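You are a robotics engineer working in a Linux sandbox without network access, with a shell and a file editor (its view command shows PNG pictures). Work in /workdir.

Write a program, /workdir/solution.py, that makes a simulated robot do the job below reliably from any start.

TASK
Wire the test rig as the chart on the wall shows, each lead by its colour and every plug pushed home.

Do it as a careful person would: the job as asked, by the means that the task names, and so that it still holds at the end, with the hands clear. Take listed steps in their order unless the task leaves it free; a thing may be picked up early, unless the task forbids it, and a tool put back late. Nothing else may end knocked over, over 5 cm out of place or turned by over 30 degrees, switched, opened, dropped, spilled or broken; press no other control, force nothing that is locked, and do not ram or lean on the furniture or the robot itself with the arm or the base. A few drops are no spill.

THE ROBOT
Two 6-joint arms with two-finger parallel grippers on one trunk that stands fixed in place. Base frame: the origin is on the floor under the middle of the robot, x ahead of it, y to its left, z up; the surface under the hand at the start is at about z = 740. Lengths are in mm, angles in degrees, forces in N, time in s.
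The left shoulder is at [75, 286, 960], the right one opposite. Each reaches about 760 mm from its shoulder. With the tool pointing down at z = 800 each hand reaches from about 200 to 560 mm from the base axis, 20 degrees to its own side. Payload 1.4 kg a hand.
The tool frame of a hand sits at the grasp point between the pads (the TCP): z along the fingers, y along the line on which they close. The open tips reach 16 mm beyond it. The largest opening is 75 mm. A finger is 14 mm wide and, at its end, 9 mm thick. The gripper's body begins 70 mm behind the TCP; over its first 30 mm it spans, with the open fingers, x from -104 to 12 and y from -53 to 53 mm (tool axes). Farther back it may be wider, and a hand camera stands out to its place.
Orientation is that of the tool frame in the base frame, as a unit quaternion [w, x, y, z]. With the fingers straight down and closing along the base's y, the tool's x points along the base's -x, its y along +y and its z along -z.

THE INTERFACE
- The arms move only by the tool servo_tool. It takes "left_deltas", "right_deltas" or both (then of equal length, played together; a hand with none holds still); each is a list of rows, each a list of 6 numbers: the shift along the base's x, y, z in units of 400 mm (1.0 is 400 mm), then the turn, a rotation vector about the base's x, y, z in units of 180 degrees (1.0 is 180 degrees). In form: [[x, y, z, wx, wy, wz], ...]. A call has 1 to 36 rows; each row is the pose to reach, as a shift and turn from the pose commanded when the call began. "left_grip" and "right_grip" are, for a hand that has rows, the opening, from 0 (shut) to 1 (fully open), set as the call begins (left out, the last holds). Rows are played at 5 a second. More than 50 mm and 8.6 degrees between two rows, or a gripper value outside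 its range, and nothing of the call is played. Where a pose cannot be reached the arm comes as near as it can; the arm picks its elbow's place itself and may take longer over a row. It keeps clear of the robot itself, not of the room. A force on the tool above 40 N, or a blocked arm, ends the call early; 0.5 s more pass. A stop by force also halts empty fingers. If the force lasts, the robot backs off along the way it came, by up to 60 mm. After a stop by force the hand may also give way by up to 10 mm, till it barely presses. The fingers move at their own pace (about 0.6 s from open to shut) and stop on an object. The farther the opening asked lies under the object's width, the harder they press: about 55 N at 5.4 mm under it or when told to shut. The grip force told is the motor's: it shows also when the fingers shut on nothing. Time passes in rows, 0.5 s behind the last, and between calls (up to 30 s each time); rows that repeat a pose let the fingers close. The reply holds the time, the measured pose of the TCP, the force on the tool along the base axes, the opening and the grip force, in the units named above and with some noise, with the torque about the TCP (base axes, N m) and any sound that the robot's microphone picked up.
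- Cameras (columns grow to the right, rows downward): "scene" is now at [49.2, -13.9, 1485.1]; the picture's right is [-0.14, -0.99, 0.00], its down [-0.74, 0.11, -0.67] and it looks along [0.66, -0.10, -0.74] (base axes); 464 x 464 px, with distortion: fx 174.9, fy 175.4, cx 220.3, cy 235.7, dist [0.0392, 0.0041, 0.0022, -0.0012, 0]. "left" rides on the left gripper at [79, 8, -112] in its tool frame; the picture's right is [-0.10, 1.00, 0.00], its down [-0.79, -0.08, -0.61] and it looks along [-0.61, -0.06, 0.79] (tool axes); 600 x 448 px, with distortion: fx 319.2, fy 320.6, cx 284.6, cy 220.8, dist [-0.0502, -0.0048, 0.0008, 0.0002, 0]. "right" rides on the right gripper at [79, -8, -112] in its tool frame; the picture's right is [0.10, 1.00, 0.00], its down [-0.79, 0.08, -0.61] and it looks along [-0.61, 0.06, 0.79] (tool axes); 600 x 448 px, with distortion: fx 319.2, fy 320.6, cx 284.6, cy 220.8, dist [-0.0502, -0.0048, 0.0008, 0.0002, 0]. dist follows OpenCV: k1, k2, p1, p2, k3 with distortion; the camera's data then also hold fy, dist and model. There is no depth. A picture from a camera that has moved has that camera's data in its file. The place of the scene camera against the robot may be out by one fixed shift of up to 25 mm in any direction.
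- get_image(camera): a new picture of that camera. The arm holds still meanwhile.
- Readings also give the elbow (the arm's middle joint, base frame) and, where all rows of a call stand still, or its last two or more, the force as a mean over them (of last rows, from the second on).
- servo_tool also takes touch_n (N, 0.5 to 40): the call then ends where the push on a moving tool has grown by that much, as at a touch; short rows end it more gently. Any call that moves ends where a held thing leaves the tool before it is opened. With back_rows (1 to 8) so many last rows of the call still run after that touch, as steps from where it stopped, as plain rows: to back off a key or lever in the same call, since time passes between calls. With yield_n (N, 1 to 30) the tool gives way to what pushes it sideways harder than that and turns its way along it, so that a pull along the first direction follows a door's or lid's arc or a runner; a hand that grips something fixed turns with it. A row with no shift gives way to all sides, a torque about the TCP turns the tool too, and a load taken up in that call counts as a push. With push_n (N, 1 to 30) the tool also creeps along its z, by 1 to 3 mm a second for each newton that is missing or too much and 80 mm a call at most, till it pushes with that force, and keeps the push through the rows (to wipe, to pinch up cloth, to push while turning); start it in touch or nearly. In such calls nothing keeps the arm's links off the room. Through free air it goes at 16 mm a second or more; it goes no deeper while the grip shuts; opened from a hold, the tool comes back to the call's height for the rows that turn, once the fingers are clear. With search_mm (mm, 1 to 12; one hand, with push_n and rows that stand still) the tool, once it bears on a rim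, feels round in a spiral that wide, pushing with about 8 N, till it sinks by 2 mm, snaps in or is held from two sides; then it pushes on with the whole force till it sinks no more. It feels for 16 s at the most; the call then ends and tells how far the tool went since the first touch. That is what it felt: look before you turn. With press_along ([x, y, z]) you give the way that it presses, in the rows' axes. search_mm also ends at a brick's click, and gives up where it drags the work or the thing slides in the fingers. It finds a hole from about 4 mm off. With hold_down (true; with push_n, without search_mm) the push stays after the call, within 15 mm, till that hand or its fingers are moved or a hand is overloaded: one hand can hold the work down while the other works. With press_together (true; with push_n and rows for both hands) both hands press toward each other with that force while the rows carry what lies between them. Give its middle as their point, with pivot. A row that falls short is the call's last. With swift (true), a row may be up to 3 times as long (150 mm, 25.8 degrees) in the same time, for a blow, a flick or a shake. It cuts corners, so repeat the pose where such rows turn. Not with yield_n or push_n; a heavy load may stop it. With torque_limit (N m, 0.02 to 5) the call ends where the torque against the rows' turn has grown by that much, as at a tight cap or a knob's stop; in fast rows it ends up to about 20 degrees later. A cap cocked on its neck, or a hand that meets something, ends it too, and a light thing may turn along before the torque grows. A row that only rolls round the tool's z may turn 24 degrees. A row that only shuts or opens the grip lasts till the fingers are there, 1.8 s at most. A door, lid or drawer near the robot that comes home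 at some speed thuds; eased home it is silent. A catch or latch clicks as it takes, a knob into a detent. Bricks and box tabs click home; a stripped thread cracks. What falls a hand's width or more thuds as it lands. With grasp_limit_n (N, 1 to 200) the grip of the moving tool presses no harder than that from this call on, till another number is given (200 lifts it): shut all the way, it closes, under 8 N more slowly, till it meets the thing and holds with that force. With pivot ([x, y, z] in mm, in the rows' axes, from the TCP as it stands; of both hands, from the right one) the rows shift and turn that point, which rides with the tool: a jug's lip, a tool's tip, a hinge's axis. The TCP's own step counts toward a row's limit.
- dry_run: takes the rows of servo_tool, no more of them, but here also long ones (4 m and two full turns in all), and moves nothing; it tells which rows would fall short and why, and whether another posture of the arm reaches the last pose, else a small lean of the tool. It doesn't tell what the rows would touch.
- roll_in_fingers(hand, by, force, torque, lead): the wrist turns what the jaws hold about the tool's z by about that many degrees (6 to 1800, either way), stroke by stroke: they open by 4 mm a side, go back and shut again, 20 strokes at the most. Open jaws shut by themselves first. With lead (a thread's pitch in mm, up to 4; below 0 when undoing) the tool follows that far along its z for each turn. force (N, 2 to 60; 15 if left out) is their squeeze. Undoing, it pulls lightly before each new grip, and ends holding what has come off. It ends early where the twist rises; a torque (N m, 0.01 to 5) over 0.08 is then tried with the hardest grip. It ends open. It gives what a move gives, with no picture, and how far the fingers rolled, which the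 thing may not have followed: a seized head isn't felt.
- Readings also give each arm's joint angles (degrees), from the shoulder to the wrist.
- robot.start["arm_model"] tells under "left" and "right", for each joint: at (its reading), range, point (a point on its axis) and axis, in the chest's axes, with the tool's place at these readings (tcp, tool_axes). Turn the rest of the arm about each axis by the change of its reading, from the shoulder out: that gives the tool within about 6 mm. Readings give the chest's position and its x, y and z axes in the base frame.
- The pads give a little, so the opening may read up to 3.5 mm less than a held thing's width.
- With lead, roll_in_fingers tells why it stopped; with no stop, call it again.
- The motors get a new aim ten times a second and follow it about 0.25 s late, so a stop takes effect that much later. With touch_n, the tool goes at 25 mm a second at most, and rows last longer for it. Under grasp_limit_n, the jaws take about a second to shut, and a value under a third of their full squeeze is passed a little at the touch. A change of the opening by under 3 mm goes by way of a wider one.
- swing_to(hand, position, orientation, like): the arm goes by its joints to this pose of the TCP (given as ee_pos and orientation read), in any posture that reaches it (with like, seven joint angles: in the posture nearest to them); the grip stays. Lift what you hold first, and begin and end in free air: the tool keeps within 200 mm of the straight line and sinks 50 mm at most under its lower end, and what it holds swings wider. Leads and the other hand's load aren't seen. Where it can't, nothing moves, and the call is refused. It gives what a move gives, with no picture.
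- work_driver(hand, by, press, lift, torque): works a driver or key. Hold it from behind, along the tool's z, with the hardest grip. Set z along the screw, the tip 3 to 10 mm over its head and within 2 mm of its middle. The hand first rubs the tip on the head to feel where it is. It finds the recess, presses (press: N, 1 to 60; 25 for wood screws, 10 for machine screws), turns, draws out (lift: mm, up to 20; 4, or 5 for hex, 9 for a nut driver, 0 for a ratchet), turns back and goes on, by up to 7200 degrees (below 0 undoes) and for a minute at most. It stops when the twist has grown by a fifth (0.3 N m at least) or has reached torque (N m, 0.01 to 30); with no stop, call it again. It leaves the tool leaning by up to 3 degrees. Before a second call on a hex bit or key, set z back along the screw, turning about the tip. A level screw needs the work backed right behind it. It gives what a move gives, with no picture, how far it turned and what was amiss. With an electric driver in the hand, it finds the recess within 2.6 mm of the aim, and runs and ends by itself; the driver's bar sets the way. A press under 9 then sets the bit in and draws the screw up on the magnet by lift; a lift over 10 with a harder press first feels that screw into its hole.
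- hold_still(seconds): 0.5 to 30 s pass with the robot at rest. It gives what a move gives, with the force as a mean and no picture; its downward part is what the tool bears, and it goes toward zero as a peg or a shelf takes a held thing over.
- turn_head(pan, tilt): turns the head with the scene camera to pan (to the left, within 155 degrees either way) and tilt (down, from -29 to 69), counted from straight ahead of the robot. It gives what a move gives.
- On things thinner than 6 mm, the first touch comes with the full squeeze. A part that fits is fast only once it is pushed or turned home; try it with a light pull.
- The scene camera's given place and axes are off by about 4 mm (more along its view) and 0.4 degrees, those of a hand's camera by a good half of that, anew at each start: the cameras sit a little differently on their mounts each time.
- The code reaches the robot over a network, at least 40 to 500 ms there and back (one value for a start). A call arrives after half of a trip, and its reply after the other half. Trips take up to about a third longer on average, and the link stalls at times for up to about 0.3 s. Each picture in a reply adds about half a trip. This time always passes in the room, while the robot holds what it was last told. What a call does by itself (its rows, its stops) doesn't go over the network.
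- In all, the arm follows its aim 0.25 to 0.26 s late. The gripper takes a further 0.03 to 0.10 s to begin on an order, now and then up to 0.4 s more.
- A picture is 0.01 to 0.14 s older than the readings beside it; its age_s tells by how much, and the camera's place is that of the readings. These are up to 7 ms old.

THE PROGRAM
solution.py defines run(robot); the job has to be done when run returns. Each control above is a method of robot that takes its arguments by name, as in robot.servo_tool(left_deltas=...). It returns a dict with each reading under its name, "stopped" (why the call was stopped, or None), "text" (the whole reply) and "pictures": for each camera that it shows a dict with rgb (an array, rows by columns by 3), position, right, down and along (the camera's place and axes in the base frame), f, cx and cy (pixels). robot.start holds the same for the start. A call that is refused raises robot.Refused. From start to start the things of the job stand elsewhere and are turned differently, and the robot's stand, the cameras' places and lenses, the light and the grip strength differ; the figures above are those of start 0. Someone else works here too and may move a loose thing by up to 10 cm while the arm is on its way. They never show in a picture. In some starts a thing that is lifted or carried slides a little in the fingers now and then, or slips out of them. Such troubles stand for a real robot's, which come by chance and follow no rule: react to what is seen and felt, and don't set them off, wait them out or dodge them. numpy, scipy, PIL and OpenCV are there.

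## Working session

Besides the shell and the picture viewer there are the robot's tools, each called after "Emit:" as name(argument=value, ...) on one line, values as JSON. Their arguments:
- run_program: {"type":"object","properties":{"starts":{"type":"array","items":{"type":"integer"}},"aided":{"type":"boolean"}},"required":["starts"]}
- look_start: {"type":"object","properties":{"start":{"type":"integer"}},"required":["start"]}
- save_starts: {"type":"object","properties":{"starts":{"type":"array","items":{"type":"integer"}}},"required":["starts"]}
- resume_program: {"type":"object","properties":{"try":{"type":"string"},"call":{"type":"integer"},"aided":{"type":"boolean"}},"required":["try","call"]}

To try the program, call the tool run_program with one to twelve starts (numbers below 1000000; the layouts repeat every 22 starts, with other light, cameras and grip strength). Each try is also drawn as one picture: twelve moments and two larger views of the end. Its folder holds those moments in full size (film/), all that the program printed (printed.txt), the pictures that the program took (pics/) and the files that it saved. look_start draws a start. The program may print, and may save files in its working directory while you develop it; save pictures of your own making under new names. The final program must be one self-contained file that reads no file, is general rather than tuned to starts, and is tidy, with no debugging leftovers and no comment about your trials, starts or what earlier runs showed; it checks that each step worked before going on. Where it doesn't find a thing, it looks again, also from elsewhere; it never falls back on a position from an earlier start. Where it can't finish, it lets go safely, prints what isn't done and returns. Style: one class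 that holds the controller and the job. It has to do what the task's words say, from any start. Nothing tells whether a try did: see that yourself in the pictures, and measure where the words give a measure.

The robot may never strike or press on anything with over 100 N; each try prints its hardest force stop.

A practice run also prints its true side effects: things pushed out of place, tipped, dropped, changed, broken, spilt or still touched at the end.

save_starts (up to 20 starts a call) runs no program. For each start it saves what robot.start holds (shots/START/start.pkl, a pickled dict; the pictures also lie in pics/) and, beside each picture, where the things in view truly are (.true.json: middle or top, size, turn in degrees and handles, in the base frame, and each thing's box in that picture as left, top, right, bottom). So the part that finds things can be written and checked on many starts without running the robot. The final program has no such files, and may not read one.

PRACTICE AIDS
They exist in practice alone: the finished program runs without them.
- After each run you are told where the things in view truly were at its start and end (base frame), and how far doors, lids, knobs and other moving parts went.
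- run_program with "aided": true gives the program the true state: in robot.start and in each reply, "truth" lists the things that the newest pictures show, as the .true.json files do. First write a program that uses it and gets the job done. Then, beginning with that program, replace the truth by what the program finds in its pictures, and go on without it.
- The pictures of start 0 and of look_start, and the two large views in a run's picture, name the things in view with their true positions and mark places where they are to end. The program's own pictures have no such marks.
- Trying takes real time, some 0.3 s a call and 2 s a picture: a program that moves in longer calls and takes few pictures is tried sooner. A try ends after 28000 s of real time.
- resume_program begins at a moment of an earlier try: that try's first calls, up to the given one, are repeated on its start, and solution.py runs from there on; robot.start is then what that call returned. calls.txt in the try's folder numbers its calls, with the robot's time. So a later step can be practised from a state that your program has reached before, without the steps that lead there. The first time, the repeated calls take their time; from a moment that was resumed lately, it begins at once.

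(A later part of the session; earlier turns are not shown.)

```bash
cd /workdir && sed -n 1,420p part1.py
```

```text
"""Wire the test rig as its wall chart shows.

All planning is done in the rig's frame: the origin is the middle socket of
the hub, x points into the rig, y to the left and z up (mm and degrees).
The hand cameras measure the rig, the plugs and the fingers by fitting edge
models, and these fits keep a model of the arms' reading errors up to date.
"""
import itertools
from collections import Counter
from types import SimpleNamespace

import cv2
import numpy as np
from scipy.spatial.transform import Rotation

SIDE = {"left": 1, "right": -1}

# The rig, from left to right as on the chart: name, y and kind of each socket.
PORTS = [("POWER", 120.0, "barrel"), ("A", 80.0, "square"), ("B", 40.0, "square"),
         ("C", 0.0, "square"), ("D", -40.0, "square"), ("USB", -80.0, "usb"),
         ("SOUND", -120.0, "jack")]
DEVICES = [("BATTERY", 372.0, "barrel"), ("JOYSTICK", 290.3, "square"),
           ("SONAR", 208.5, "square"), ("SERVO", -208.5, "square"),
           ("CAMERA", -290.3, "usb"), ("SPEAKER", -372.0, "jack")]
HUB_FACE = (147.4, -33.4, 31.7)       # half width, lower edge, upper edge
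DEVICE_FACE = (34.4, -34.7, 32.1)
RIG_DEPTH = 69.8
RAIL_EDGE = (-6.0, 410.0, -38.0)      # the front edge of the plate under the boxes: x, half length, z
MAT_Z = -43.0
WALL_X = 85.0

# Plugs. A plug's frame sits in the middle of its body, with x toward the tip.
KINDS = {"square": SimpleNamespace(hole=(12.4, 8.9), tip=13.0, width=17.0, round=False),
         "usb": SimpleNamespace(hole=(12.8, 5.3), tip=9.0, width=17.0, round=False),
         "barrel": SimpleNamespace(hole=(6.1, 6.1), tip=10.0, width=13.0, round=True),
         "jack": SimpleNamespace(hole=(4.1, 4.1), tip=14.0, width=13.0, round=True)}
HALF_LENGTH = 13.0
HALF_HEIGHT = 6.5
SLEEVE = 10.0
REST_Z = MAT_Z + HALF_HEIGHT          # the middle of a lying plug
LEAD_Z = MAT_Z + 2.5                  # the middle of a lying lead
LEAD_OPENING = 24.0
HEMMED = 0.05                         # a plug with more of other leads around it cannot be gripped alone
LEAD_REACH = 340.0                    # about as far as a loose plug lies from its mate
CAUGHT = 2.8                          # a tip that goes this deep has found its socket
HOME_GAP = 1.4                        # a plug that seems to stand out more is pushed once more
MOST_GAP = 2.3                        # and after that, it may seem to stand out this much
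MOST_TRIES = 8                        # for each socket

# Colours as log(red / green) and log(blue / green), counted from the mat's.
TINTS = {"red": (1.6, -0.07), "yellow": (0.45, -1.8), "green": (-0.55, -0.39),
         "blue": (-0.54, 1.04), "purple": (0.72, 1.15), "white": (0.18, 0.17)}

# The chart on the wall: its middle, and from there (y, z) its pins and the ends of its lines.
CHART = np.array([WALL_X, 0.0, 230.0])
CHART_PINS = np.array([(218.3, 120.2), (-218.3, 120.2), (-218.3, -120.2), (218.3, -120.2)])
CHART_PORTS = [(162.3 - 54.1 * i, 16.0) for i in range(len(PORTS))]
CHART_DEVICES = [(185.3 - 74.1 * i, -57.0) for i in range(len(DEVICES))]

# The outline of a finger in the tool frame, y counted from its inner face.
FINGER_BACK = [(6.0, 2.9, 13.2), (6.7, 7.6, -14.8), (7.5, 19.4, -44.8)]
FINGER_FRONT = [(-6.0, 0.0, 12.8), (-23.5, 0.7, -4.6), (-45.0, 2.6, -25.2)]
FINGER_END = [(6.0, 0.7, 14.7), (6.0, 1.8, 14.7)]
FINGER_CORNERS = [(6.0, 0.0, 14.7), (-9.0, 0.0, 16.5)]
FINGERTIP = np.array([0.0, 0.0, 14.0])
FULL_OPENING = 75.0

# A hand's shut fingers, body, camera and wrist, each by its cross-sections (z, from x, to x, half width).
HAND_SHAPE = [[(15, -6, 6, 3), (-12, -30, 7, 12), (-32, -51, 7, 20), (-50, -94, 8, 25), (-70, -100, 10, 22)],
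              [(-65, -70, -16, 54), (-115, -70, -16, 54)],
              [(-106, 60, 88, 15), (-126, -20, 102, 15)],
              [(-100, -35, 15, 30), (-190, -35, 35, 35)]]
HAND_BOX = list(itertools.product((-104, 12), (-53, 53), (-70, -100)))
STAND = (167.0, 824.0, 36.0)          # the beam of the robot's stand (base frame): front, middle z, half height
TRAVEL_Z = 60.0

# The arms: the joints that move and their stiffness (N m / rad). Then, in degrees: how far
# a command has to lead each to overcome its friction, half its play, and how far it droops
# unread for each metre of the lever on which the hand's weight acts.
JOINTS = [0, 1, 3, 4, 5, 6]
STIFFNESS = np.array([80.0, 80.0, 80.0, 10.0, 10.0, 10.0])
ELBOW, WRIST_YAW = 2, 4
FRICTION = np.array([0.24, 0.65, 0.5, 0.25, 0.38, 0.25])
PLAY = np.array([0.15, 0.01, 0.01, 0.04, 0.05, 0.04])
DROOP = np.array([0.0, 1.2, 0.0, 3.0, 10.0, 1.0])
HAND_MIDDLE = np.array([-10.0, 0.0, -100.0])
FLEX = 0.05                           # the share of a joint's strain that its reading misses


class Trouble(Exception):
    """A step did not work out."""


def pose(shift=(0, 0, 0), turn=(0, 0, 0)):
    """The 4x4 pose with this position and rotation vector."""
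    result = np.eye(4)
    result[:3, :3] = Rotation.from_rotvec(np.asarray(turn, float), degrees=True).as_matrix()
    result[:3, 3] = shift
    return result


def tool_pose(position, yaw=0.0, lean=0.0):
    """A hand that points down, leans its fingers ahead and is turned by yaw."""
    return pose(position, (0, 0, yaw)) @ pose(turn=(0, 180 - lean, 0))


def difference(to, start):
    """The shift and rotation vector that lead from one pose to another."""
    turn = Rotation.from_matrix(to[:3, :3] @ start[:3, :3].T).as_rotvec(degrees=True)
    return np.r_[to[:3, 3] - start[:3, 3], turn]


def carry(frame, points):
    """Points given in a frame, expressed in that frame's parent."""
    return np.asarray(points, float) @ frame[:3, :3].T + frame[:3, 3]


def rigid(axes, position):
    """The pose nearest to these slightly noisy axes (columns)."""
    left, _, right = np.linalg.svd(axes)
    result = pose(position)
    result[:3, :3] = left @ right
    return result


def edge(start, end, count, bright=(0, 0, 0)):
    """Samples of a straight edge: point, step to the next, and the brighter side if known."""
    step = (np.asarray(end, float) - start) / count
    points = start + np.outer(np.arange(count) + 0.5, step)
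    return np.hstack([points, np.tile(np.r_[step, bright], (count, 1))])


def ramp(value, low, high):
    """0 at low and beyond, 1 at high and beyond."""
    return np.clip((value - low) / (high - low), 0.0, 1.0)


def heading(frame):
    """The direction of a frame's x axis, seen from above."""
    return np.degrees(np.arctan2(frame[1, 0], frame[0, 0]))


def lean_of(tool):
    """How far a hand that faces the rig leans its fingers ahead."""
    return np.degrees(np.arctan2(tool[0, 2], -tool[2, 2]))


inverse = np.linalg.inv


class RigWiring:
    """The controller and the job."""

    def __init__(self, robot):
        self.robot = robot
        self.reply = robot.start
        # The robot's base in the rig's frame (x, y, z, yaw), then for each arm the
        # lasting and the passing part of its joints' reading errors.
        self.state = np.zeros(28)
        self.doubt = np.diag(np.r_[[25.0, 25.0, 6.0, 3.0],
                                   np.tile([1.5, 1.5, 1.5, 2.0, 2.0, 2.5] + [0.25] * 6, 2)] ** 2)
        self.arms = {hand: self.make_arm(hand, 4 + 12 * i) for i, hand in enumerate(SIDE)}
        self.rig_edges = self.make_rig_edges()
        self.hand_points = self.make_hand_points()
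        self.busy = None          # the arm that is not parked
        self.leads = {}           # colour: its device and its port, as the chart shows
        self.mat_view = None      # the latest picture of the mat from above
        self.loose = {}           # colour: its plugs as last seen on the mat
        self.plugged = {}         # socket: the colour of the plug in it
        self.seated = {}          # socket whose plug is home: the gap at which it no longer would be
        self.snapped = False      # whether a plug was heard to snap home
        self.popped = False       # whether a plug was heard to come out
        self.failures = Counter()

    # ------------------------------------------------------------ kinematics

    def make_arm(self, hand, first):
        start = self.robot.start
        model = start["arm_model"][hand]
        chest = rigid(np.array(start["chest axes"], float).T, start["chest position"])
        axes = np.array(model["axis"], float)[JOINTS] @ chest[:3, :3].T
        at = np.array(model["at"], float)[JOINTS]
        arm = SimpleNamespace(
            hand=hand, at=at, q=at, link=at, aim=at, seen_at=at,
            limits=np.array(model["range"], float)[JOINTS].T,
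            points=carry(chest, np.array(model["point"])[JOINTS]),
            axes=axes / np.linalg.norm(axes, axis=1, keepdims=True),
            tool=chest @ rigid(np.array(model["tool_axes"], float).T, model["tcp"]),
            lasting=slice(first, first + 6), passing=slice(first + 6, first + 12),
            leads=np.outer((-1, 1), FRICTION + PLAY), adrift=False,
            opening=start[hand + "_grip_width"], held=None)
        arm.command = arm.tool
        arm.told_mount = inverse(self.read_tool(hand)) @ self.read_camera(start["pictures"][hand])
        arm.mount = arm.told_mount
        return arm

    def read_tool(self, hand):
        w, x, y, z = self.reply[hand + "_orientation"]
        return rigid(Rotation.from_quat([x, y, z, w]).as_matrix(), self.reply[hand + "_ee_pos"])

    @staticmethod
    def read_camera(picture):
        axes = np.array([picture["right"], picture["down"], picture["along"]], float).T
        return rigid(axes, picture["position"])

    @staticmethod
    def forward(arm, q):
        """The tool's pose in the base frame, and its change per degree of each joint."""
        turns = Rotation.from_rotvec(arm.axes * (q - arm.at)[:, None], degrees=True).as_matrix()
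        turn, shift, axes, points = np.eye(3), np.zeros(3), [], []
        for step, axis, point in zip(turns, arm.axes, arm.points):
            axes.append(turn @ axis)
            points.append(turn @ point + shift)
            shift = shift + turn @ (point - step @ point)
            turn = turn @ step
        tool = np.eye(4)
        tool[:3, :3], tool[:3, 3] = turn, shift
        tool = tool @ arm.tool
        sweep = np.radians(np.cross(axes, tool[:3, 3] - np.array(points)))
        return tool, np.vstack([sweep.T, np.transpose(axes)])

    def solve(self, arm, goal, q, margin=0.0, mm_per_degree=3.0):
        """Joint angles near q for a pose in the base frame, and by how much they miss it."""
        weight = np.repeat([1.0, mm_per_degree], 3)
        low, high = arm.limits[0] + margin, arm.limits[1] - margin
        for _ in range(30):
            tool, jacobian = self.forward(arm, q)
            miss = difference(goal, tool) * weight
            if np.linalg.norm(miss) < 0.02:
                break
            jacobian = jacobian * weight[:, None]
            step = np.linalg.solve(jacobian.T @ jacobian + 0.02 * np.eye(6), jacobian.T @ miss)
            q = np.clip(q + step * min(1.0, 20.0 / np.abs(step).max()), low, high)
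        return q, np.linalg.norm(miss)

    def base(self):
        return pose(self.state[:3], (0, 0, self.state[3]))

    def offset(self, arm, q):
        """How far the joints truly are from their readings in this posture."""
        tool, jacobian = self.forward(arm, q)
        lever = np.degrees(jacobian[2]) + np.cross(jacobian[3:].T, tool[:3, :3] @ HAND_MIDDLE)[:, 2]
        return self.state[arm.lasting] + self.state[arm.passing] - DROOP * lever / 1000

    def angles(self, arm):
        """Where the joints truly are."""
        return arm.link + self.offset(arm, arm.q) - FLEX * (arm.aim - arm.q)

    def tool(self, arm):
        """Where the tool truly is, in the rig's frame."""
        return self.base() @ self.forward(arm, self.angles(arm))[0]

    def posture(self, arm, goal, margin=4.0):
        """The joint readings at which the tool is truly at the goal; None if out of reach."""
        goal = inverse(self.base()) @ goal
        dx, dy = goal[:2, 3] - arm.points[0, :2]
        bearing = np.degrees(np.arctan2(dy, dx))
        yaw = np.degrees(np.arctan2(-goal[0, 1], goal[1, 1]))
        twist = (yaw - bearing + 180) % 360 - 180
        guess = np.array([bearing * arm.axes[0, 2], 30, 100, 30, 90,
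                          np.clip(twist, -110, 110) * SIDE[arm.hand]])
        q, miss = self.solve(arm, goal, guess, margin)
        return q - self.offset(arm, q) if miss < 0.5 else None

    def sensitivity(self, arm):
        """How the tool's true pose depends on the state."""
        base = self.base()
        tool, jacobian = self.forward(arm, self.angles(arm))
        result = np.zeros((6, len(self.state)))
        result[:3, :3] = np.eye(3)
        result[:3, 3] = np.radians(np.cross([0, 0, 1], base[:3, :3] @ tool[:3, 3]))
        result[5, 3] = 1.0
        jacobian = np.kron(np.eye(2), base[:3, :3]) @ jacobian
        result[:, arm.lasting] = result[:, arm.passing] = jacobian
        return result

    def age_errors(self, arm):
        """The passing errors fade as the arm moves on from where they were measured."""
        keep = np.ones(len(self.state))
        keep[arm.passing] = 0.9 * np.exp(-np.linalg.norm(arm.q - arm.seen_at) / 60.0)
        self.state *= keep
        self.doubt = self.doubt * np.outer(keep, keep) + np.diag(0.25 ** 2 * (1 - keep ** 2))
        arm.seen_at = arm.q

    def learn(self, sensitivity, change, doubt_after):
        """Take a measured correction of some function of the state into the state."""
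        before = sensitivity @ self.doubt @ sensitivity.T
        gain = self.doubt @ sensitivity.T @ inverse(before)
        self.state += gain @ change
        self.doubt -= gain @ (before - doubt_after) @ gain.T
        self.doubt = (self.doubt + self.doubt.T) / 2

    # ---------------------------------------------------------------- motion

    def play(self, arm, aims, opening=None):
        """Command a series of joint angles, one row each."""
        if arm.adrift:
            self.regain(arm)
        poses, last = [], arm.aim
        for aim in aims:
            aim = self.off_stand(arm, aim, arm.opening if opening is None else opening)
            span = difference(self.forward(arm, aim)[0], self.forward(arm, last)[0])
            count = int(max(np.linalg.norm(span[:3]) / 44, np.linalg.norm(span[3:]) / 7.5)) + 1
            poses += [self.forward(arm, last + (aim - last) * (i + 1) / count)[0]
                      for i in range(count)]
            last = aim
        for first in range(0, len(poses), 36):
            part = poses[first:first + 36]
            rows = [(difference(p, arm.command) / np.repeat([400.0, 180.0], 3)).tolist()
                    for p in part]
            call = {arm.hand + "_deltas": rows}
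            if opening is not None and first == 0:
                call[arm.hand + "_grip"] = opening / FULL_OPENING
            self.take_reply(arm, self.robot.servo_tool(**call))
            arm.command, arm.aim = part[-1], last
            stopped = self.reply["stopped"] or ("out of reach" in self.reply["text"] and "out of reach")
            if stopped:
                self.regain(arm)
                raise Trouble("the arm was stopped: %s" % stopped)

    def stand_gap(self, tool, opening):
        """How much nearer to the robot's stand a hand with this pose (base frame) may come."""
        x, _, z = self.hand_at(tool, opening)
        front, middle, half = STAND
        return np.min(x + 3 * np.maximum(np.abs(z - middle) - half, 0)) - front

    def off_stand(self, arm, q, opening):
        """These joint angles, or ones nearby that keep the hand off the robot's stand."""
        tool = self.forward(arm, q)[0]
        lack = min(-self.stand_gap(tool, opening), 20.0)
        return self.solve(arm, pose((lack, 0, 0)) @ tool, q)[0] if lack > 0.05 else q

    def take_reply(self, arm, reply):
        self.reply = reply
        self.listen(reply)
        arm.opening = reply[arm.hand + "_grip_width"]
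        angles = np.array(reply[arm.hand + "_joint angles"], float)[JOINTS]
        self.follow_motors(arm, self.read_tool(arm.hand), angles)

    def listen(self, reply):
        heard = str(reply.get("heard", ""))
        self.snapped |= "snap" in heard
        self.popped |= "pop" in heard
        if heard not in ("", "None", "[]"): self.note("  heard", heard)  # dev

    def follow_motors(self, arm, tool, near):
        """Take the joint angles from a reading of the tool. The links trail them by the play."""
        arm.q = self.solve(arm, tool, near)[0]
        arm.link = np.clip(arm.link, arm.q - PLAY, arm.q + PLAY)

    def regain(self, arm):
        """After a stop neither arm's commanded pose is known, so command one to where it stands."""
        for other in self.arms.values():
            other.adrift = other is not arm
        arm.command, arm.aim = self.read_tool(arm.hand), arm.q
        x, y, z, w = Rotation.from_matrix(arm.command[:3, :3]).as_quat().tolist()
        try:
            self.take_reply(arm, self.robot.swing_to(
                hand=arm.hand, position=arm.command[:3, 3].tolist(), orientation=[w, x, y, z],
                like=list(self.reply[arm.hand + "_joint angles"])))
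        except self.robot.Refused as refusal:
            print("The arm's command could not be reset:", refusal)

    def path(self, arm, start, end, speed):
        """Joint angles that ease the tool between two postures, straight but for keeping off the wall."""
        first, last = self.forward(arm, start)[0], self.forward(arm, end)[0]
        span = difference(last, first)
        seconds = max(np.linalg.norm(span[:3]) / speed, np.abs(end - start).max() / (speed / 5))
        count = int(5 * seconds) + 2
        result, detour = [], np.zeros(6)
        for t in np.arange(1, count) / count:
            share = t * t * (3 - 2 * t)
            q = start + (end - start) * share
            goal = self.forward(arm, q)[0]
            goal[:3, 3] = first[:3, 3] + span[:3] * share
            fronts = [carry(self.base() @ tool, HAND_BOX)[:, 0].max() for tool in (first, goal, last)]
            allowed = max(fronts[0] * (1 - share) + fronts[2] * share, WALL_X - 35)
            goal[0, 3] -= max(fronts[1] - allowed, 0.0)
            detour = self.solve(arm, goal, q + detour, 2.0, 0.5)[0] - q
            result.append(q + detour)
        return result + [end]

    def lead_along(self, arm, postures, speed):
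        """Commands for going through these postures, leading each joint by its friction and play."""
        aims, start, lead = [], arm.link, arm.aim - arm.link
        for end in postures:
            lead = np.select([end < start - 0.08, end > start + 0.08], arm.leads, np.clip(lead, *arm.leads))
            aims += [q + lead for q in self.path(arm, start, end, speed)]
            start = end
        return aims

    def move(self, arm, postures, speed, opening=None):
        """Move through these postures in free air, and learn how much lead each joint needs."""
        aims = self.lead_along(arm, postures, speed)
        arm.link = ([arm.link] + postures)[-2]
        used = np.outer((-1, 1), postures[-1] - arm.link) > 1.0
        self.play(arm, aims + aims[-1:] * 2, opening)
        usual = np.outer((-1, 1), FRICTION + PLAY)
        arm.leads += used * (0.25 * np.clip(postures[-1] - arm.link, -0.4, 0.4) + 0.08 * (usual - arm.leads))

    def go(self, arm, *goals, speed=150.0, opening=None):
        """Move the tool through free air along these poses."""
        postures = [self.posture(arm, goal) for goal in goals]
        if any(q is None for q in postures):
            raise Trouble("a pose is out of reach")
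        self.move(arm, postures, speed, opening)

    def back_off(self, arm, shift, speed=100.0):
        """Shift the tool, and turn it only as far as the joints' limits demand."""
        q = self.solve(arm, inverse(self.base()) @ pose(shift) @ self.tool(arm), self.angles(arm), 6.0, 0.5)[0]
        self.move(arm, [q - self.offset(arm, q)], speed)

    def levers(self, arm, point):
        """How far (mm) a point of the tool moves in the rig's frame for a degree of each joint."""
        base = self.base()
        tool, jacobian = self.forward(arm, self.angles(arm))
        sweep, axes = base[:3, :3] @ jacobian[:3], base[:3, :3] @ jacobian[3:]
        return sweep + np.radians(np.cross(axes.T, point - carry(base, tool[:3, 3]))).T

    def press(self, arm, goal, point, speed, forces):
```

```bash
cd /workdir && sed -n 420,720p part1.py
```

```text
    def press(self, arm, goal, point, speed, forces):
        """Move to a pose while pushing toward the rig at a point, by straining the soft joints.

        The push (N) goes from the first force to the second before the move,
        holds during it, and then goes through the other forces, one row each.
        """
        q = self.solve(arm, inverse(self.base()) @ goal, self.angles(arm))[0]
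        aims = self.lead_along(arm, [q - self.offset(arm, q)], speed)
        per_newton = (1 + FLEX) * np.degrees(np.degrees(self.levers(arm, point)[0]) / 1000 / STIFFNESS)
        rows = [(aims[0], force) for force in np.linspace(*forces[:2], 4)[1:]]
        rows += [(aim, forces[1]) for aim in aims] + [(aims[-1], force) for force in forces[2:]]
        self.play(arm, [aim + force * per_newton for aim, force in rows])

    def grip(self, arm, opening, rows=5):
        self.play(arm, [arm.aim] * rows, opening)

    @staticmethod
    def make_hand_points():
        """Points on the shut hand, and how they move for each mm that it opens."""
        parts = []
        for part in HAND_SHAPE:
            rings = [[(x, y, z) for x in np.linspace(low, high, 5) for y in (-half, 0, half)]
                     for z, low, high, half in part]
            parts.append(np.vstack([np.linspace(a, b, 4).reshape(-1, 3) for a, b in zip(rings, rings[1:])]))
        spread = [np.sign(parts[0]) * (0, 0.5, 0)] + [np.zeros_like(part) for part in parts[1:]]
        return np.vstack(parts), np.vstack(spread)

    def hand_at(self, tool, opening):
        """The x, y and z of the points on a hand with this pose."""
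        shut, spread = self.hand_points
        return carry(tool, shut + opening * spread).T

    def has_room(self, arm, goal, margin=4.0, gap=0.0, opening=30.0, bend=28.0):
        """Whether the arm reaches a pose with its elbow bent and its hand clear of the rig and the stand."""
        x, y, z = self.hand_at(goal, opening)
        hits = (np.abs(y) < 425) & (((x > -14) & (z < -30)) | ((x > -3) & (z < 36)) | ((x > 8) & (z < 85)))
        hits |= max(x.max(), carry(goal, HAND_BOX)[:, 0].max()) > WALL_X - 13
        for socket in self.plugged:
            hits |= (x > -42) & (np.abs(y - socket[1]) < 12) & (np.abs(z) < 12)
        if hits.any() or self.stand_gap(inverse(self.base()) @ goal, opening) < gap - 25:
            return False
        q = self.posture(arm, goal, margin)
        return q is not None and q[ELBOW] > bend and self.stand_gap(self.forward(arm, q)[0], opening) > gap

    def raised(self, arm, place):
        """A pose above this one from which the hand can move about freely, as a list of one or none."""
        above = place.copy()
        above[0, 3], above[2, 3] = min(place[0, 3], -55.0), max(place[2, 3], TRAVEL_Z)
        useful = np.linalg.norm(above - place) > 10 and self.posture(arm, above) is not None
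        return [above] if useful else []

    def travel(self, arm, goal, opening=None):
        """Move to a pose by way of the free space above the mat."""
        if self.busy and self.busy is not arm:
            self.park(self.busy)
        self.busy = arm
        self.go(arm, *self.raised(arm, self.tool(arm)), *self.raised(arm, goal), goal,
                speed=200.0, opening=opening)

    def park(self, arm):
        """Put an arm aside, high and clear of the mat."""
        aside = self.base() @ tool_pose((250, 480 * SIDE[arm.hand], 1000))
        if np.linalg.norm(aside[:3, 3] - self.tool(arm)[:3, 3]) > 30:
            self.go(arm, *self.raised(arm, self.tool(arm)), aside, speed=250.0)
        self.busy = None

    # -------------------------------------------------------------- pictures

    def look(self, arm):
        """A new picture from a hand, with all that is needed to measure in it."""
        reply = self.robot.get_image(camera=arm.hand)
        self.listen(reply)
        picture = reply["pictures"][arm.hand]
        self.follow_motors(arm, self.read_camera(picture) @ inverse(arm.told_mount), arm.q)
        self.age_errors(arm)
        view = self.make_view(picture, self.tool(arm) @ arm.mount)
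        view.free = self.clear_of_gripper(view, arm)
        return view

    @staticmethod
    def make_view(picture, camera):
        rgb = picture["rgb"].astype(np.float32)
        lens = np.array([[picture["f"], 0, picture["cx"]],
                         [0, picture.get("fy", picture["f"]), picture["cy"]], [0, 0, 1.0]])
        return SimpleNamespace(
            rgb=rgb, soft=np.sqrt(rgb + 4) / 4, twins=[], camera=camera, lens=lens, tint=None, colours={},
            dist=np.array(picture.get("dist", np.zeros(5)), float),
            free=np.ones(rgb.shape[:2], np.uint8))

    @staticmethod
    def project(view, points):
        """Pixels of points given in the camera's frame."""
        depth = np.maximum(points[..., 2], 1e-3)
        x, y = (np.clip(points[..., i] / depth, -3, 3) for i in (0, 1))
        k1, k2, p1, p2 = view.dist[:4]
        r2 = np.minimum(x * x + y * y, 3.0)
        scale = 1 + k1 * r2 + k2 * r2 * r2
        bent = np.stack([x * scale + 2 * p1 * x * y + p2 * (r2 + 2 * x * x),
                         y * scale + 2 * p2 * x * y + p1 * (r2 + 2 * y * y)], -1)
        return bent * np.diag(view.lens)[:2] + view.lens[:2, 2]

    def pixels(self, view, points):
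        """Pixels of points given in the rig's frame."""
        return self.project(view, carry(inverse(view.camera), points))

    @staticmethod
    def on_plane(view, pixels, axis, level):
        """Where the rays of these pixels meet a plane across one of the rig's axes."""
        flat = cv2.undistortPoints(np.asarray(pixels, float).reshape(-1, 1, 2), view.lens, view.dist)
        rays = np.c_[flat[:, 0], np.ones(len(flat))] @ view.camera[:3, :3].T
        reach = (level - view.camera[axis, 3]) / rays[:, axis]
        return view.camera[:3, 3] + rays * np.where(reach > 0, reach, 1e5)[:, None]

    @staticmethod
    def sample(image, pixels, how=cv2.INTER_LINEAR):
        return cv2.remap(image, pixels.astype(np.float32), None, how)

    @staticmethod
    def fill(mask, pixels, value=1):
        hull = cv2.convexHull(np.round(pixels * 8).astype(np.int32))
        cv2.fillConvexPoly(mask, hull, value, shift=3)

    def clear_of_gripper(self, view, arm):
        parts = [list(itertools.product((-100, 12), (-41, 41), (-100, -70)))]
        end = [(6, 0, 14.7), (6, 2.7, 14.7), (-6, 0, 14), (-6, 2.7, 14)]
        middle = [(6.7, 1.2, -14.8), (6.7, 7.6, -14.8), (-33, 1.4, -14.8), (-33, 7.6, -14.8)]
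        root = [(8, 3, -70), (8, 23, -70), (8, 22, -51), (-90, 5, -50), (-90, 22, -50), (-90, 22, -70)]
        for sign in (1, -1):
            parts += [(np.array(part) + (0, arm.opening / 2, 0)) * (1, sign, 1)
                      for part in (end + middle, middle + root)]
        free = np.ones_like(view.free)
        for part in parts:
            self.fill(free, self.project(view, carry(inverse(arm.mount), part)), 0)
        return cv2.erode(free, np.ones((3, 3), np.uint8))

    def find_edges(self, view, place, edges, reach):
        """Search the picture across each model edge.

        Gives for each sample the length in view that it stands for, and the
        pixel, normal and strength of what was found. If the view has twins, only
        edges count that are at the same pixels in all of them.
        """
        at = self.project(view, carry(place, edges[:, :3]))
        along = self.project(view, carry(place, edges[:, :3] + 0.1 * edges[:, 3:6])) - at
        length = 10 * np.linalg.norm(along, axis=1) + 1e-9
        along *= 10 / length[:, None]
        normal = along[:, ::-1] * (1, -1)
        bright = self.project(view, carry(place, edges[:, :3] + 0.1 * edges[:, 6:9])) - at
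        sign = np.sign((bright * normal).sum(1))[:, None]
        steps = np.arange(-reach - 1.0, reach + 1.01, 0.5)
        grid = (at[:, None, None] + normal[:, None, None] * steps[:, None, None]
                + along[:, None, None] * np.array([-1.0, 0.0, 1.0])[:, None]).reshape(len(at), -1, 2)
        profile = np.array([self.sample(soft, grid, cv2.INTER_CUBIC).reshape(len(at), -1, 3, 3).mean(2)
                            for soft in [view.soft] + view.twins])
        slope = profile[:, :, 2:] - profile[:, :, :-2]
        slope = np.where(sign == 0, np.sqrt((slope ** 2).mean(3)), slope.mean(3) * sign).min(0)
        free = self.sample(view.free, grid, cv2.INTER_NEAREST).reshape(len(at), -1, 3).all(2)
        slope *= free[:, 2:] & free[:, :-2]
        steps = steps[1:-1]
        best = 1 + np.argmax((slope * np.exp(-0.5 * (steps / reach) ** 2))[:, 1:-1], 1)
        before, peak, after = (slope[np.arange(len(at)), best + i] for i in (-1, 0, 1))
        shift = steps[best] + 0.25 * np.clip(
            (before - after) / np.minimum(before - 2 * peak + after, -1e-6), -2, 2)
        middle = free.shape[1] // 2
        visible = free[:, middle - 3:middle + 4].all(1)
        strength = np.minimum(peak / 0.12, 1.0) * (peak > 0.035) * (peak > np.maximum(before, after) - 0.01)
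        return length * visible, at + normal * shift[:, None], normal, strength

    def fit(self, view, place, outline, pivot, doubt, reaches, noise=1.0, start=np.zeros(6)):
        """Fit a model's pose in the camera's frame to the edges in the picture.

        outline(pose) gives the model's edges. The pose may shift and turn about
        the frame pivot, as far as the covariance doubt allows. The result tells
        the length (pixels) of the edges that match, and their share of all.
        """
        prior, inner = inverse(doubt), inverse(pivot) @ place
        change, known, matched, total = start, prior, 0.0, 0.0
        place = pivot @ pose(change[:3], change[3:]) @ inner
        for reach in reaches:
            edges = outline(place)
            found = (edges[:, :3], *self.find_edges(view, place, edges, reach))
            points, length, pixels, normal, strength = (part[found[1] > 0] for part in found)
            length = np.minimum(length, 5.0)
            for _ in range(4):
                seen = carry(place, points)
                miss = ((pixels - self.project(view, seen)) * normal).sum(1)
                pull = np.c_[normal, -(normal * seen[:, :2]).sum(1) / seen[:, 2]]
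                pull = pull * view.lens[0, 0] / seen[:, 2:] @ pivot[:3, :3]
                lever = carry(inverse(pivot), seen) - change[:3]
                jacobian = np.c_[pull, np.radians(np.cross(lever, pull))]
                weight = strength * ramp(length, -1, 3) / (1 + (miss / (reach / 4)) ** 2) / noise ** 2
                known = prior + jacobian.T @ (jacobian * weight[:, None])
                change = change + np.linalg.solve(known, jacobian.T @ (weight * miss) - prior @ change)
                place = pivot @ pose(change[:3], change[3:]) @ inner
            matched, total = length[(np.abs(miss) < 0.9) & (strength > 0)].sum(), length.sum()
        return SimpleNamespace(place=place, change=change, doubt=inverse(known),
                               matched=matched, share=matched / max(total, 1.0))

    @staticmethod
    def ratios(rgb):
        """Each pixel's two colour ratios and its brightness, as logarithms."""
        red, green, blue = np.moveaxis(np.log(rgb + 6), -1, 0)
        return np.stack([red - green, blue - green, (red + green + blue) / 3], -1)

    @staticmethod
    def hue(tint, colour):
        """How much these tints look like a strong colour, from 0 to 1."""
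        wanted = np.array(TINTS[colour], np.float32)
        part = tint[..., :2] @ wanted / (wanted @ wanted)
        stray = np.linalg.norm(tint[..., :2] - part[..., None] * wanted, axis=-1) / np.linalg.norm(wanted)
        return ramp(part, 0.25, 0.5) * ramp(stray / np.maximum(part, 0.2), 0.5, 0.3)

    def tints(self, view):
        """The picture's colour ratios and brightness, counted from the mat's."""
        if view.tint is None:
            tint = self.ratios(view.rgb)
            grid = np.stack(np.meshgrid(np.arange(-330, -20, 4.0), np.arange(-470, 470, 4.0), MAT_Z), -1)
            pixels = self.pixels(view, grid[:, :, 0])
            mat = self.sample(tint, pixels)[self.sample(view.free, pixels, cv2.INTER_NEAREST) > 0]
            if len(mat) < 50:
                raise Trouble("the mat is not in view")
            view.tint = tint - np.median(mat, 0)
        return view.tint

    def likeness(self, view, colour):
        """How much each pixel looks like this colour, from 0 to 1."""
        if colour not in view.colours:
            likeness = self.whiteness(view) if colour == "white" else self.hue(self.tints(view), colour)
            view.colours[colour] = (likeness * view.free).astype(np.float32)
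        return view.colours[colour]

    def whiteness(self, view):
        """White is told from the mat right around it."""
        tint = cv2.GaussianBlur(self.tints(view), (0, 0), 0.8)
        mat = ((np.linalg.norm(tint[..., :2], axis=2) < 0.15) & (tint[..., :2].sum(2) < 0.14)) * view.free
        mat = mat.astype(np.float32)
        near = cv2.GaussianBlur(tint * mat[..., None], (0, 0), 14)
        tint = tint - near / (cv2.GaussianBlur(mat, (0, 0), 14)[..., None] + 1e-3)
        grey = ramp(np.linalg.norm(tint[..., :2] - np.float32(TINTS["white"]), axis=2), 0.3, 0.18)
        if view.camera[2, 3] < 130:       # in the hand's shadow, brightness tells nothing
            return grey * ramp(tint[..., :2].sum(2), 0.08, 0.18)
        return (grey * ramp(tint[..., :2].sum(2) + 0.3 * tint[..., 2], 0.12, 0.26)
                * ramp(tint[..., 2], -0.45, -0.15))

    def clutter(self, view, colour):
        """How much each pixel looks like a lead of another colour. The blurred rims of coloured ones look white."""
        if "not " + colour not in view.colours:
            others = sum(self.likeness(view, other) for other in TINTS if other not in (colour, "white"))
            if colour != "white":
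                rim = cv2.dilate(self.likeness(view, colour), np.ones((5, 5), np.uint8))
                others = others + self.likeness(view, "white") * (1 - rim)
            view.colours["not " + colour] = np.minimum(others, 1)
        return view.colours["not " + colour]

    def crowding(self, view, colour, place, back, front, side):
        """How much of the mat around a plug is taken by other leads. What is hidden counts a little."""
        grid = np.dstack(np.meshgrid(np.arange(back, front, 1.5), np.linspace(-side, side, 31), -2.0))
        pixels = self.pixels(view, carry(place, grid))
        return np.mean(self.sample(self.clutter(view, colour), pixels) + 0.03 * (1 - self.sample(view.free, pixels)))

    # ------------------------------------------------------- finding the rig

    @staticmethod
    def hole_edges(socket):
        _, y, kind = socket
        w, h = np.array(KINDS[kind].hole) / 2
        if KINDS[kind].round:
            angles = np.radians(np.arange(0, 360, 30))
            return np.array([(0, y + w * c, w * s, 0, -s * w / 2, c * w / 2, 0, c, s)
                             for c, s in zip(np.cos(angles), np.sin(angles))])
        edges = []
        for sign in (1, -1):
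            edges.append(edge((0, y - w + 1, sign * h), (0, y + w - 1, sign * h), 5, (0, 0, sign)))
            edges.append(edge((0, y + sign * w, 1 - h), (0, y + sign * w, h - 1), 4, (0, sign, 0)))
        return np.vstack(edges)

    def make_rig_edges(self):
        edges = [self.hole_edges(socket) for socket in PORTS + DEVICES]
        for y, (w, low, high) in [(0.0, HUB_FACE)] + [(y, DEVICE_FACE) for _, y, _ in DEVICES]:
            count = int(w / 4)
            edges.append(edge((0, y - w + 4, high), (0, y + w - 4, high), count, (0, 0, 1)))
            edges.append(edge((0, y - w + 4, low), (0, y + w - 4, low), count, (0, 0, -1 if y else 1)))
            for sign in (1, -1):
                edges.append(edge((1, y + sign * w, low + 4), (1, y + sign * w, high - 4), 6))
        w, _, high = HUB_FACE
        edges.append(edge((RIG_DEPTH, 5 - w, high + 1), (RIG_DEPTH, w - 5, high + 1), 30, (-1, 0, 0)))
        return np.vstack(edges)

    def match_rig(self, view):
        """Match the colours of the boxes' tops. Gives the score and where the rig seems to be."""
        tint = self.tints(view)
        white = ramp(tint[..., 2], 0.1, 0.5) * ramp(np.linalg.norm(tint[..., :2] - 0.18, axis=2), 0.3, 0.15)
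        dark = ramp(tint[..., 2], -0.15, -0.5)
        layers = np.dstack([white, self.likeness(view, "blue"), self.likeness(view, "red"), dark])
        x, y = np.meshgrid(np.arange(-240, 320, 3.0), np.arange(-750, 750, 3.0))
        grid, row = np.dstack([x, y, np.full_like(x, HUB_FACE[2])]), (x > -12) & (x < RIG_DEPTH)
        boxes = {name: row & (np.abs(y - at) < DEVICE_FACE[0]) for name, at, _ in DEVICES}
        rest = boxes["BATTERY"] | boxes["JOYSTICK"] | boxes["CAMERA"] | boxes["SPEAKER"]
        parts = (row & (np.abs(y) < HUB_FACE[0]), boxes["SONAR"], boxes["SERVO"], rest)
        near = [cv2.dilate(part.astype(np.uint8), np.ones((11, 11), np.uint8)) for part in parts]
        template = np.dstack([2.0 * part - around for part, around in zip(parts, near)]) * (1, 2, 2, 0.4)
```

```bash
cd /workdir && sed -n 720,995p part1.py
```

```text
        template = np.dstack([2.0 * part - around for part, around in zip(parts, near)]) * (1, 2, 2, 0.4)
        rows, columns = np.nonzero(np.any(template, axis=2))
        corner = rows.min(), columns.min()
        template = template[corner[0]:rows.max() + 1, corner[1]:columns.max() + 1].astype(np.float32)
        best = (-np.inf, None)
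        for yaw in np.arange(-15, 15.1, 1.5):
            turn = pose(turn=(0, 0, yaw))
            flat = self.sample(layers.astype(np.float32), self.pixels(view, carry(turn, grid)))
            _, score, _, at = cv2.minMaxLoc(cv2.matchTemplate(flat, template, cv2.TM_CCORR))
            if score > best[0]:
                best = (score, turn @ pose(grid[at[::-1]] - grid[corner]))
        return best[0] / template[template > 0].sum(), best[1]

    def find_rig_from_head(self):
        """Place the robot roughly in the rig's frame."""
        for pan, tilt in ((0, 55), (-10, 45), (12, 50)):
            self.robot.turn_head(pan=pan, tilt=tilt)
            picture = self.robot.get_image(camera="scene")["pictures"]["scene"]
            score, rig = self.match_rig(self.make_view(picture, self.base() @ self.read_camera(picture)))
            if score > 0.3:
                self.state[:4] = difference(inverse(rig) @ self.base(), np.eye(4))[[0, 1, 2, 5]]
                return
        raise Trouble("the rig was not found")

    def spot_sockets(self, view):
        """The hub's sockets as a row of dark spots: their places in the rig and their pixels."""
        grey = view.soft.mean(2)
        dark = 1 - grey / cv2.morphologyEx(grey, cv2.MORPH_CLOSE, np.ones((21, 21), np.uint8))
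        _, labels, sizes, spots = cv2.connectedComponentsWithStats(((dark > 0.25) * view.free).astype(np.uint8))
        depth = np.bincount(labels.ravel(), dark.ravel()) / sizes[:, 4]
        solid = sizes[:, 4] / (sizes[:, 2] * sizes[:, 3])
        at = self.on_plane(view, spots, 0, 0.0)[:, 1:]
        keep = (solid > 0.5) & (sizes[:, 4] > 3) & (sizes[:, 4] < 400) & (np.abs(at) < (220, 90)).all(1)
        spots, at, worth = spots[keep], at[keep], (depth * solid)[keep]
        ys = np.array([y for _, y, _ in PORTS])
        best = (0.0, [], [])
        for a, d in itertools.permutations(at, 2):
            if 96 < a[0] - d[0] < 144 and abs(a[1] - d[1]) < 30:
                row = d + np.outer((ys - ys[4]) / (ys[1] - ys[4]), a - d)
                gaps = np.linalg.norm(row[:, None] - at, axis=2)
                hit, nearest = gaps.min(1) < 2.5 + np.abs(ys - 20) / 40, gaps.argmin(1)
                if hit.sum() >= 6 and worth[nearest[hit]].sum() > best[0]:
                    best = (worth[nearest[hit]].sum(), np.outer(ys[hit], (0, 1, 0)), spots[nearest[hit]])
        return best[1:]

    def find_rig_from_hand(self, arm, view):
        """A wide search for the rig in a hand's picture, for an arm whose errors are unknown."""
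        sockets, spots = self.spot_sockets(view)
        if len(spots) == 0:
            return False
        before = self.state.copy()
        for _ in range(4):
            tool, sensitivity = self.tool(arm), self.sensitivity(arm)

            def sockets_at(change):
                moved = pose(tool[:3, 3] + change[:3], change[3:]) @ pose(-tool[:3, 3]) @ tool
                return self.project(view, carry(inverse(moved @ arm.mount), sockets)).ravel()

            now = sockets_at(np.zeros(6))
            jacobian = np.transpose([sockets_at(0.1 * step) - now for step in np.eye(6)]) * 10 @ sensitivity
            miss = spots.ravel() - now + jacobian @ (self.state - before)
            spread = jacobian @ self.doubt @ jacobian.T + 0.25 * np.eye(len(now))
            self.state = before + self.doubt @ jacobian.T @ np.linalg.solve(spread, miss)
        view.camera = self.tool(arm) @ arm.mount
        if self.track_rig(arm, view, (3, 5, 6, 4, 3, 2, 2)):
            return True
        self.state = before
        return False

    def track_rig(self, arm, view, reaches=(6, 4, 2, 2), socket=None, sideways=False):
        """Measure the rig in a hand's picture and correct the model of the arm by it.

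        A socket that is in plain view anchors the fit. Seen sideways, the boxes'
        rounded upper edges mislead, so the rail's edge stands in for them.
        """
        clear = SimpleNamespace(**vars(view))
        clear.free = view.free.copy()
        plugs = [(self.home(taken), taken[2]) for taken in self.plugged]
        if arm.held:
            plugs.append((self.tool(arm) @ arm.held.place, arm.held.kind))
        for place, kind in plugs:
            self.fill(clear.free, self.pixels(view, carry(place, self.plug_bounds(kind))), 0)
        edges = self.rig_edges[(self.rig_edges[:, 0] < 30) | (view.camera[2, 3] > 100)]
        if sideways:
            x, y, z = RAIL_EDGE
            edges = np.vstack([edges[edges[:, 2] < 30], edge((x, -y, z), (x, y, z), 200, (1, 0, 0))])
        start = np.zeros(6)
        if socket:
            start[1:3] = self.spot_hole(clear, socket)
            edges = np.vstack([edges] + [self.hole_edges(socket)] * 3)
        place, sensitivity = inverse(view.camera), self.sensitivity(arm)
        fit = self.fit(clear, place, lambda _: edges, place @ pose(self.tool(arm)[:3, 3]),
                       sensitivity @ self.doubt @ sensitivity.T, reaches, start=start)
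        view.rig, view.start = fit, start  # dev
        if fit.matched < 100 or fit.share < 0.45:
            return False
        self.learn(sensitivity, -fit.change, fit.doubt)
        view.camera = self.tool(arm) @ arm.mount
        return True

    def spot_hole(self, view, socket):
        """How far (y, z) from its expected place the dark hole of a socket is seen."""
        edges = self.hole_edges(socket)
        shifts = np.array(list(itertools.product([0.0], *[np.arange(-5, 5.1, 0.25)] * 2)))
        sides = [self.pixels(view, shifts[:, None] + edges[:, :3] + out * edges[:, 6:]) for out in (-0.5, 0.4)]
        inside, outside = (self.sample(view.soft, side).mean(2) for side in sides)
        free = self.sample(view.free, sides[0]) * self.sample(view.free, sides[1])
        score = (np.clip(outside - inside, -0.15, 0.15) * free).mean(1)
        return shifts[np.argmax(score - 0.0008 * (shifts ** 2).sum(1)), 1:]

    def calibrate_mount(self, arm, view):
        """Find how the camera sits on its hand, from the outline of the open fingers."""
        edges = []
        for sign in (1, -1):
            for line, outward, count in ((FINGER_BACK, (0, sign, 0), 12), (FINGER_END, (0, 0, 1), 4),
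                                         (FINGER_FRONT, (0, -sign, 0), 8)):
                line = (np.array(line) + (0, arm.opening / 2, 0)) * (1, sign, 1)
                edges += [edge(a, b, count, outward) for a, b in zip(line, line[1:])]
        view.free[:] = 1
        fit = self.fit(view, inverse(arm.told_mount), lambda _: np.vstack(edges), np.eye(4),
                       np.diag(np.repeat([3.0, 0.25], 3) ** 2), (14, 10, 6, 3, 2), 0.5)
        if fit.share > 0.7:
            arm.mount = inverse(fit.place)
        return fit.share > 0.7

    # ----------------------------------------------------- finding the plugs

    @staticmethod
    def home(socket, gap=0.0):
        """The pose of a plug in this socket, or drawn out of it by gap."""
        return pose((-HALF_LENGTH - gap, socket[1], 0))

    @staticmethod
    def section(kind, grow=0.0):
        """The corners (y, z) of the cross-section of a plug's body."""
        if KINDS[kind].round:
            angles = np.radians(np.arange(0, 360, 15))
            return (HALF_HEIGHT + grow) * np.c_[np.cos(angles), np.sin(angles)]
        half = np.array([KINDS[kind].width / 2, HALF_HEIGHT]) + grow - 0.4
        return half * [(1, -1), (1, 1), (-1, 1), (-1, -1)]

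    def plug_body(self, kind, grow=0.0):
        return np.array([(sign * (HALF_LENGTH + grow), y, z)
                         for sign in (1, -1) for y, z in self.section(kind, grow)])

    @staticmethod
    def plug_sleeve(grow=0.0):
        angles = np.radians(np.arange(0, 360, 30))
        return np.array([(x, (r + grow) * np.cos(a), (r + grow) * np.sin(a)) for a in angles
                         for x, r in ((-HALF_LENGTH, 4.0), (-HALF_LENGTH - SLEEVE - grow, 2.6))])

    def plug_bounds(self, kind):
        return np.vstack([self.plug_body(kind, 1.5), self.plug_sleeve(1.5)])

    def plug_edges(self, view, kind, place):
        """The edges of a plug's body that a camera sees when the plug has this pose."""
        eye, corners, length = inverse(place)[:3, 3], self.section(kind), HALF_LENGTH - 0.25
        following = np.roll(corners, -1, 0)
        outward = (following - corners)[:, ::-1] * (1, -1)
        facing = ((eye[1:] - corners) * outward).sum(1) > 4 * np.linalg.norm(outward, axis=1)
        smooth, edges = KINDS[kind].round, []
        for i, (a, b) in enumerate(zip(corners, following)):
            if (facing[i] != facing[i - 1]) or (facing[i] and not smooth):
                edges.append(edge((1 - length, *a), (length - 1, *a), 8))
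            inset = 0.0 if smooth else 0.08 * (b - a)
            for x in (length, -length):
                if facing[i] or eye[0] / x > 1:
                    edges.append(edge((x, *(a + inset)), (x, *(b - inset)), 1 if smooth else 8))
        edges = np.vstack(edges or [np.zeros((0, 9))])
        if eye[0] > 0:
            return edges
        sleeve = cv2.convexHull(self.project(view, carry(place, self.plug_sleeve(0.7))).astype(np.float32))
        pixels = self.project(view, carry(place, edges[:, :3])).tolist()
        return edges[[cv2.pointPolygonTest(sleeve, pixel, False) < 0 for pixel in pixels]]

    def match_plug(self, view, likeness, kind, places, slack):
        """Which of these poses (camera's frame), shifted across the view, fits a colour's patch."""
        best = (-1.0, None)
        padded = cv2.copyMakeBorder(likeness, *[300] * 4, cv2.BORDER_CONSTANT)
        for place in places:
            scale = view.lens[0, 0] / place[2, 3]
            tail = [(x - HALF_LENGTH - SLEEVE, y, z) for x, y, z in itertools.product((0, -5), (-2, 2), (-2, 2))]
            tip = list(itertools.product((HALF_LENGTH, HALF_LENGTH + 9), (-6, 6), (-3, 3)))
            shapes = [self.project(view, carry(place, points)) + 300 for points in (
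                self.plug_body(kind), self.plug_sleeve(), tail, self.plug_body(kind, 4.0),
                self.plug_sleeve(4.0), tip)]
            low = np.vstack(shapes).min(0).astype(int)
            size = np.vstack(shapes).max(0).astype(int) - low + 2
            masks = [np.zeros(size[::-1], np.float32) for _ in shapes]
            for mask, shape in zip(masks, shapes):
                self.fill(mask, shape - low)
            body, sleeve, tail, around, around_sleeve, tip = masks
            inside = np.maximum.reduce([body, sleeve, tail])
            outside = np.maximum(around, around_sleeve) * (1 - inside) * (1 - tip)
            stem = inside - body
            template = (body / body.sum() * 0.8 + stem / max(stem.sum(), 1) * 0.2 - outside / outside.sum())
            room = int(slack * scale) + 1
            (left, top), (right, bottom) = low - room, low + size + room
            if min(left, top) < 0 or right > padded.shape[1] or bottom > padded.shape[0]:
                continue
            scores = cv2.matchTemplate(padded[top:bottom, left:right], template, cv2.TM_CCORR)
            _, score, _, at = cv2.minMaxLoc(scores)
            if score > best[0]:
                best = (score, pose(np.r_[(np.array(at) - room) / scale, 0]) @ place)
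        return best

    def lying_plug(self, view, likeness, kind, point, yaws, spread):
        """The plug on the mat with one of these yaws, about spread from this point, if any."""
        places = [inverse(view.camera) @ pose(point, (0, 0, yaw)) for yaw in yaws]
        score, place = self.match_plug(view, likeness, kind, places, 6.0 + spread)
        if score < 0.5:
            return None
        place, eye, doubt = view.camera @ place, view.camera[:3, 3], np.array([spread, spread, 2.0])
        ray = (place[:3, 3] - eye) / doubt
        place[:3, 3] = eye + ray * doubt * ((point - eye) / doubt @ ray) / (ray @ ray)
        plug = self.trace_plug(view, kind, place, np.diag(np.r_[doubt, 1.0, 1.0, 6.0] ** 2), (4, 3, 2, 2))
        plug.score = score + 0.3 * plug.share
        return plug

    def trace_plug(self, view, kind, place, doubt, reaches):
        """Refine the pose of a lying plug by its edges."""
        place = inverse(view.camera) @ place
        fit = self.fit(view, place, lambda p: self.plug_edges(view, kind, p), place, doubt, reaches)
        place = view.camera @ fit.place
        return SimpleNamespace(place=pose(place[:3, 3], (0, 0, heading(place))),
                               doubt=fit.doubt, share=fit.share)

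    def follow_plug(self, view, colour, kind, plug):
        """Measure a lying plug again from nearer by. None if it is no longer there."""
        doubt = plug.doubt + np.diag(np.array([0.7, 0.7, 0.7, 0.5, 0.5, 1.0]) ** 2)
        tries = [self.trace_plug(view, kind, plug.place @ pose(shift), doubt, (5, 4, 3, 2, 2))
                 for shift in ((0, 0, 0), (0, 2, 0), (0, -2, 0), (0, 0, 2), (0, 0, -2))]
        best = max(tries, key=lambda found: found.share - 0.05 * np.linalg.norm(
            found.place[:3, 3] - plug.place[:3, 3]))
        return best if best.share > 0.4 and self.cover(view, colour, kind, best.place) > 0.3 else None

    def cover(self, view, colour, kind, place):
        """How much of what is in view of a plug's body with this pose has this colour."""
        body = np.zeros_like(view.free)
        self.fill(body, self.pixels(view, carry(place, self.plug_body(kind, -0.7))))
        body = (body * view.free) > 0
        return self.likeness(view, colour)[body].mean() if body.sum() > 20 else 0.0

    def trail(self, view, likeness, place):
        """How clearly a lead goes on from the back of a lying plug, from 0 to 1."""
        radius, angle = np.meshgrid(np.arange(18.0, 40, 3), np.radians(np.arange(-40, 41, 3)))
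        fan = np.dstack([-HALF_LENGTH - radius * np.cos(angle), radius * np.sin(angle), np.full_like(angle, -3.0)])
        return self.sample(likeness, self.pixels(view, carry(place, fan))).max(0).mean()

    def spot_plugs(self, view, colour, kind):
        """The plugs of one colour that lie on the mat in this picture, best first."""
        likeness = self.likeness(view, colour).copy()
        for socket in self.plugged:
            self.fill(likeness, self.pixels(view, carry(self.home(socket), self.plug_bounds(socket[2]))), 0)
        thick = cv2.distanceTransform((likeness > 0.5).astype(np.uint8), cv2.DIST_L2, 5)
        rows, columns = np.nonzero((thick > 2) & (thick >= cv2.dilate(thick, np.ones((9, 9), np.uint8))))
        if len(rows) == 0:
            return []
        points = self.on_plane(view, np.c_[columns, rows], 2, REST_Z)
        radius = thick[rows, columns] * carry(inverse(view.camera), points)[:, 2] / view.lens[0, 0]
        on_mat = (points[:, 0] < -14) & (points[:, 0] > -480) & (np.abs(points[:, 1]) < 530)
        found, tried = [], []
        for i in np.argsort(-radius):
            if not (on_mat[i] and 4.0 < radius[i] < 14) or len(tried) > 5 \
                    or any(np.linalg.norm(points[i] - other) < 12 for other in tried):
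                continue
            tried.append(points[i])
            plug = self.lying_plug(view, likeness, kind, points[i], range(0, 360, 12), 5.0)
            if plug and (self.trail(view, likeness, plug.place @ pose(turn=(0, 0, 180)))
                         > self.trail(view, likeness, plug.place) + 0.3):
                yaws = heading(plug.place) + np.arange(168, 193, 6)
                plug = self.lying_plug(view, likeness, kind, points[i], yaws, 5.0) or plug
            if plug and all(np.linalg.norm(plug.place[:3, 3] - other.place[:3, 3]) > 12 for other in found):
                plug.hemmed = self.crowding(view, colour, plug.place, -16, 12, KINDS[kind].width / 2 + 8)
                found.append(plug)
        return sorted(found, key=lambda plug: -plug.score)
```

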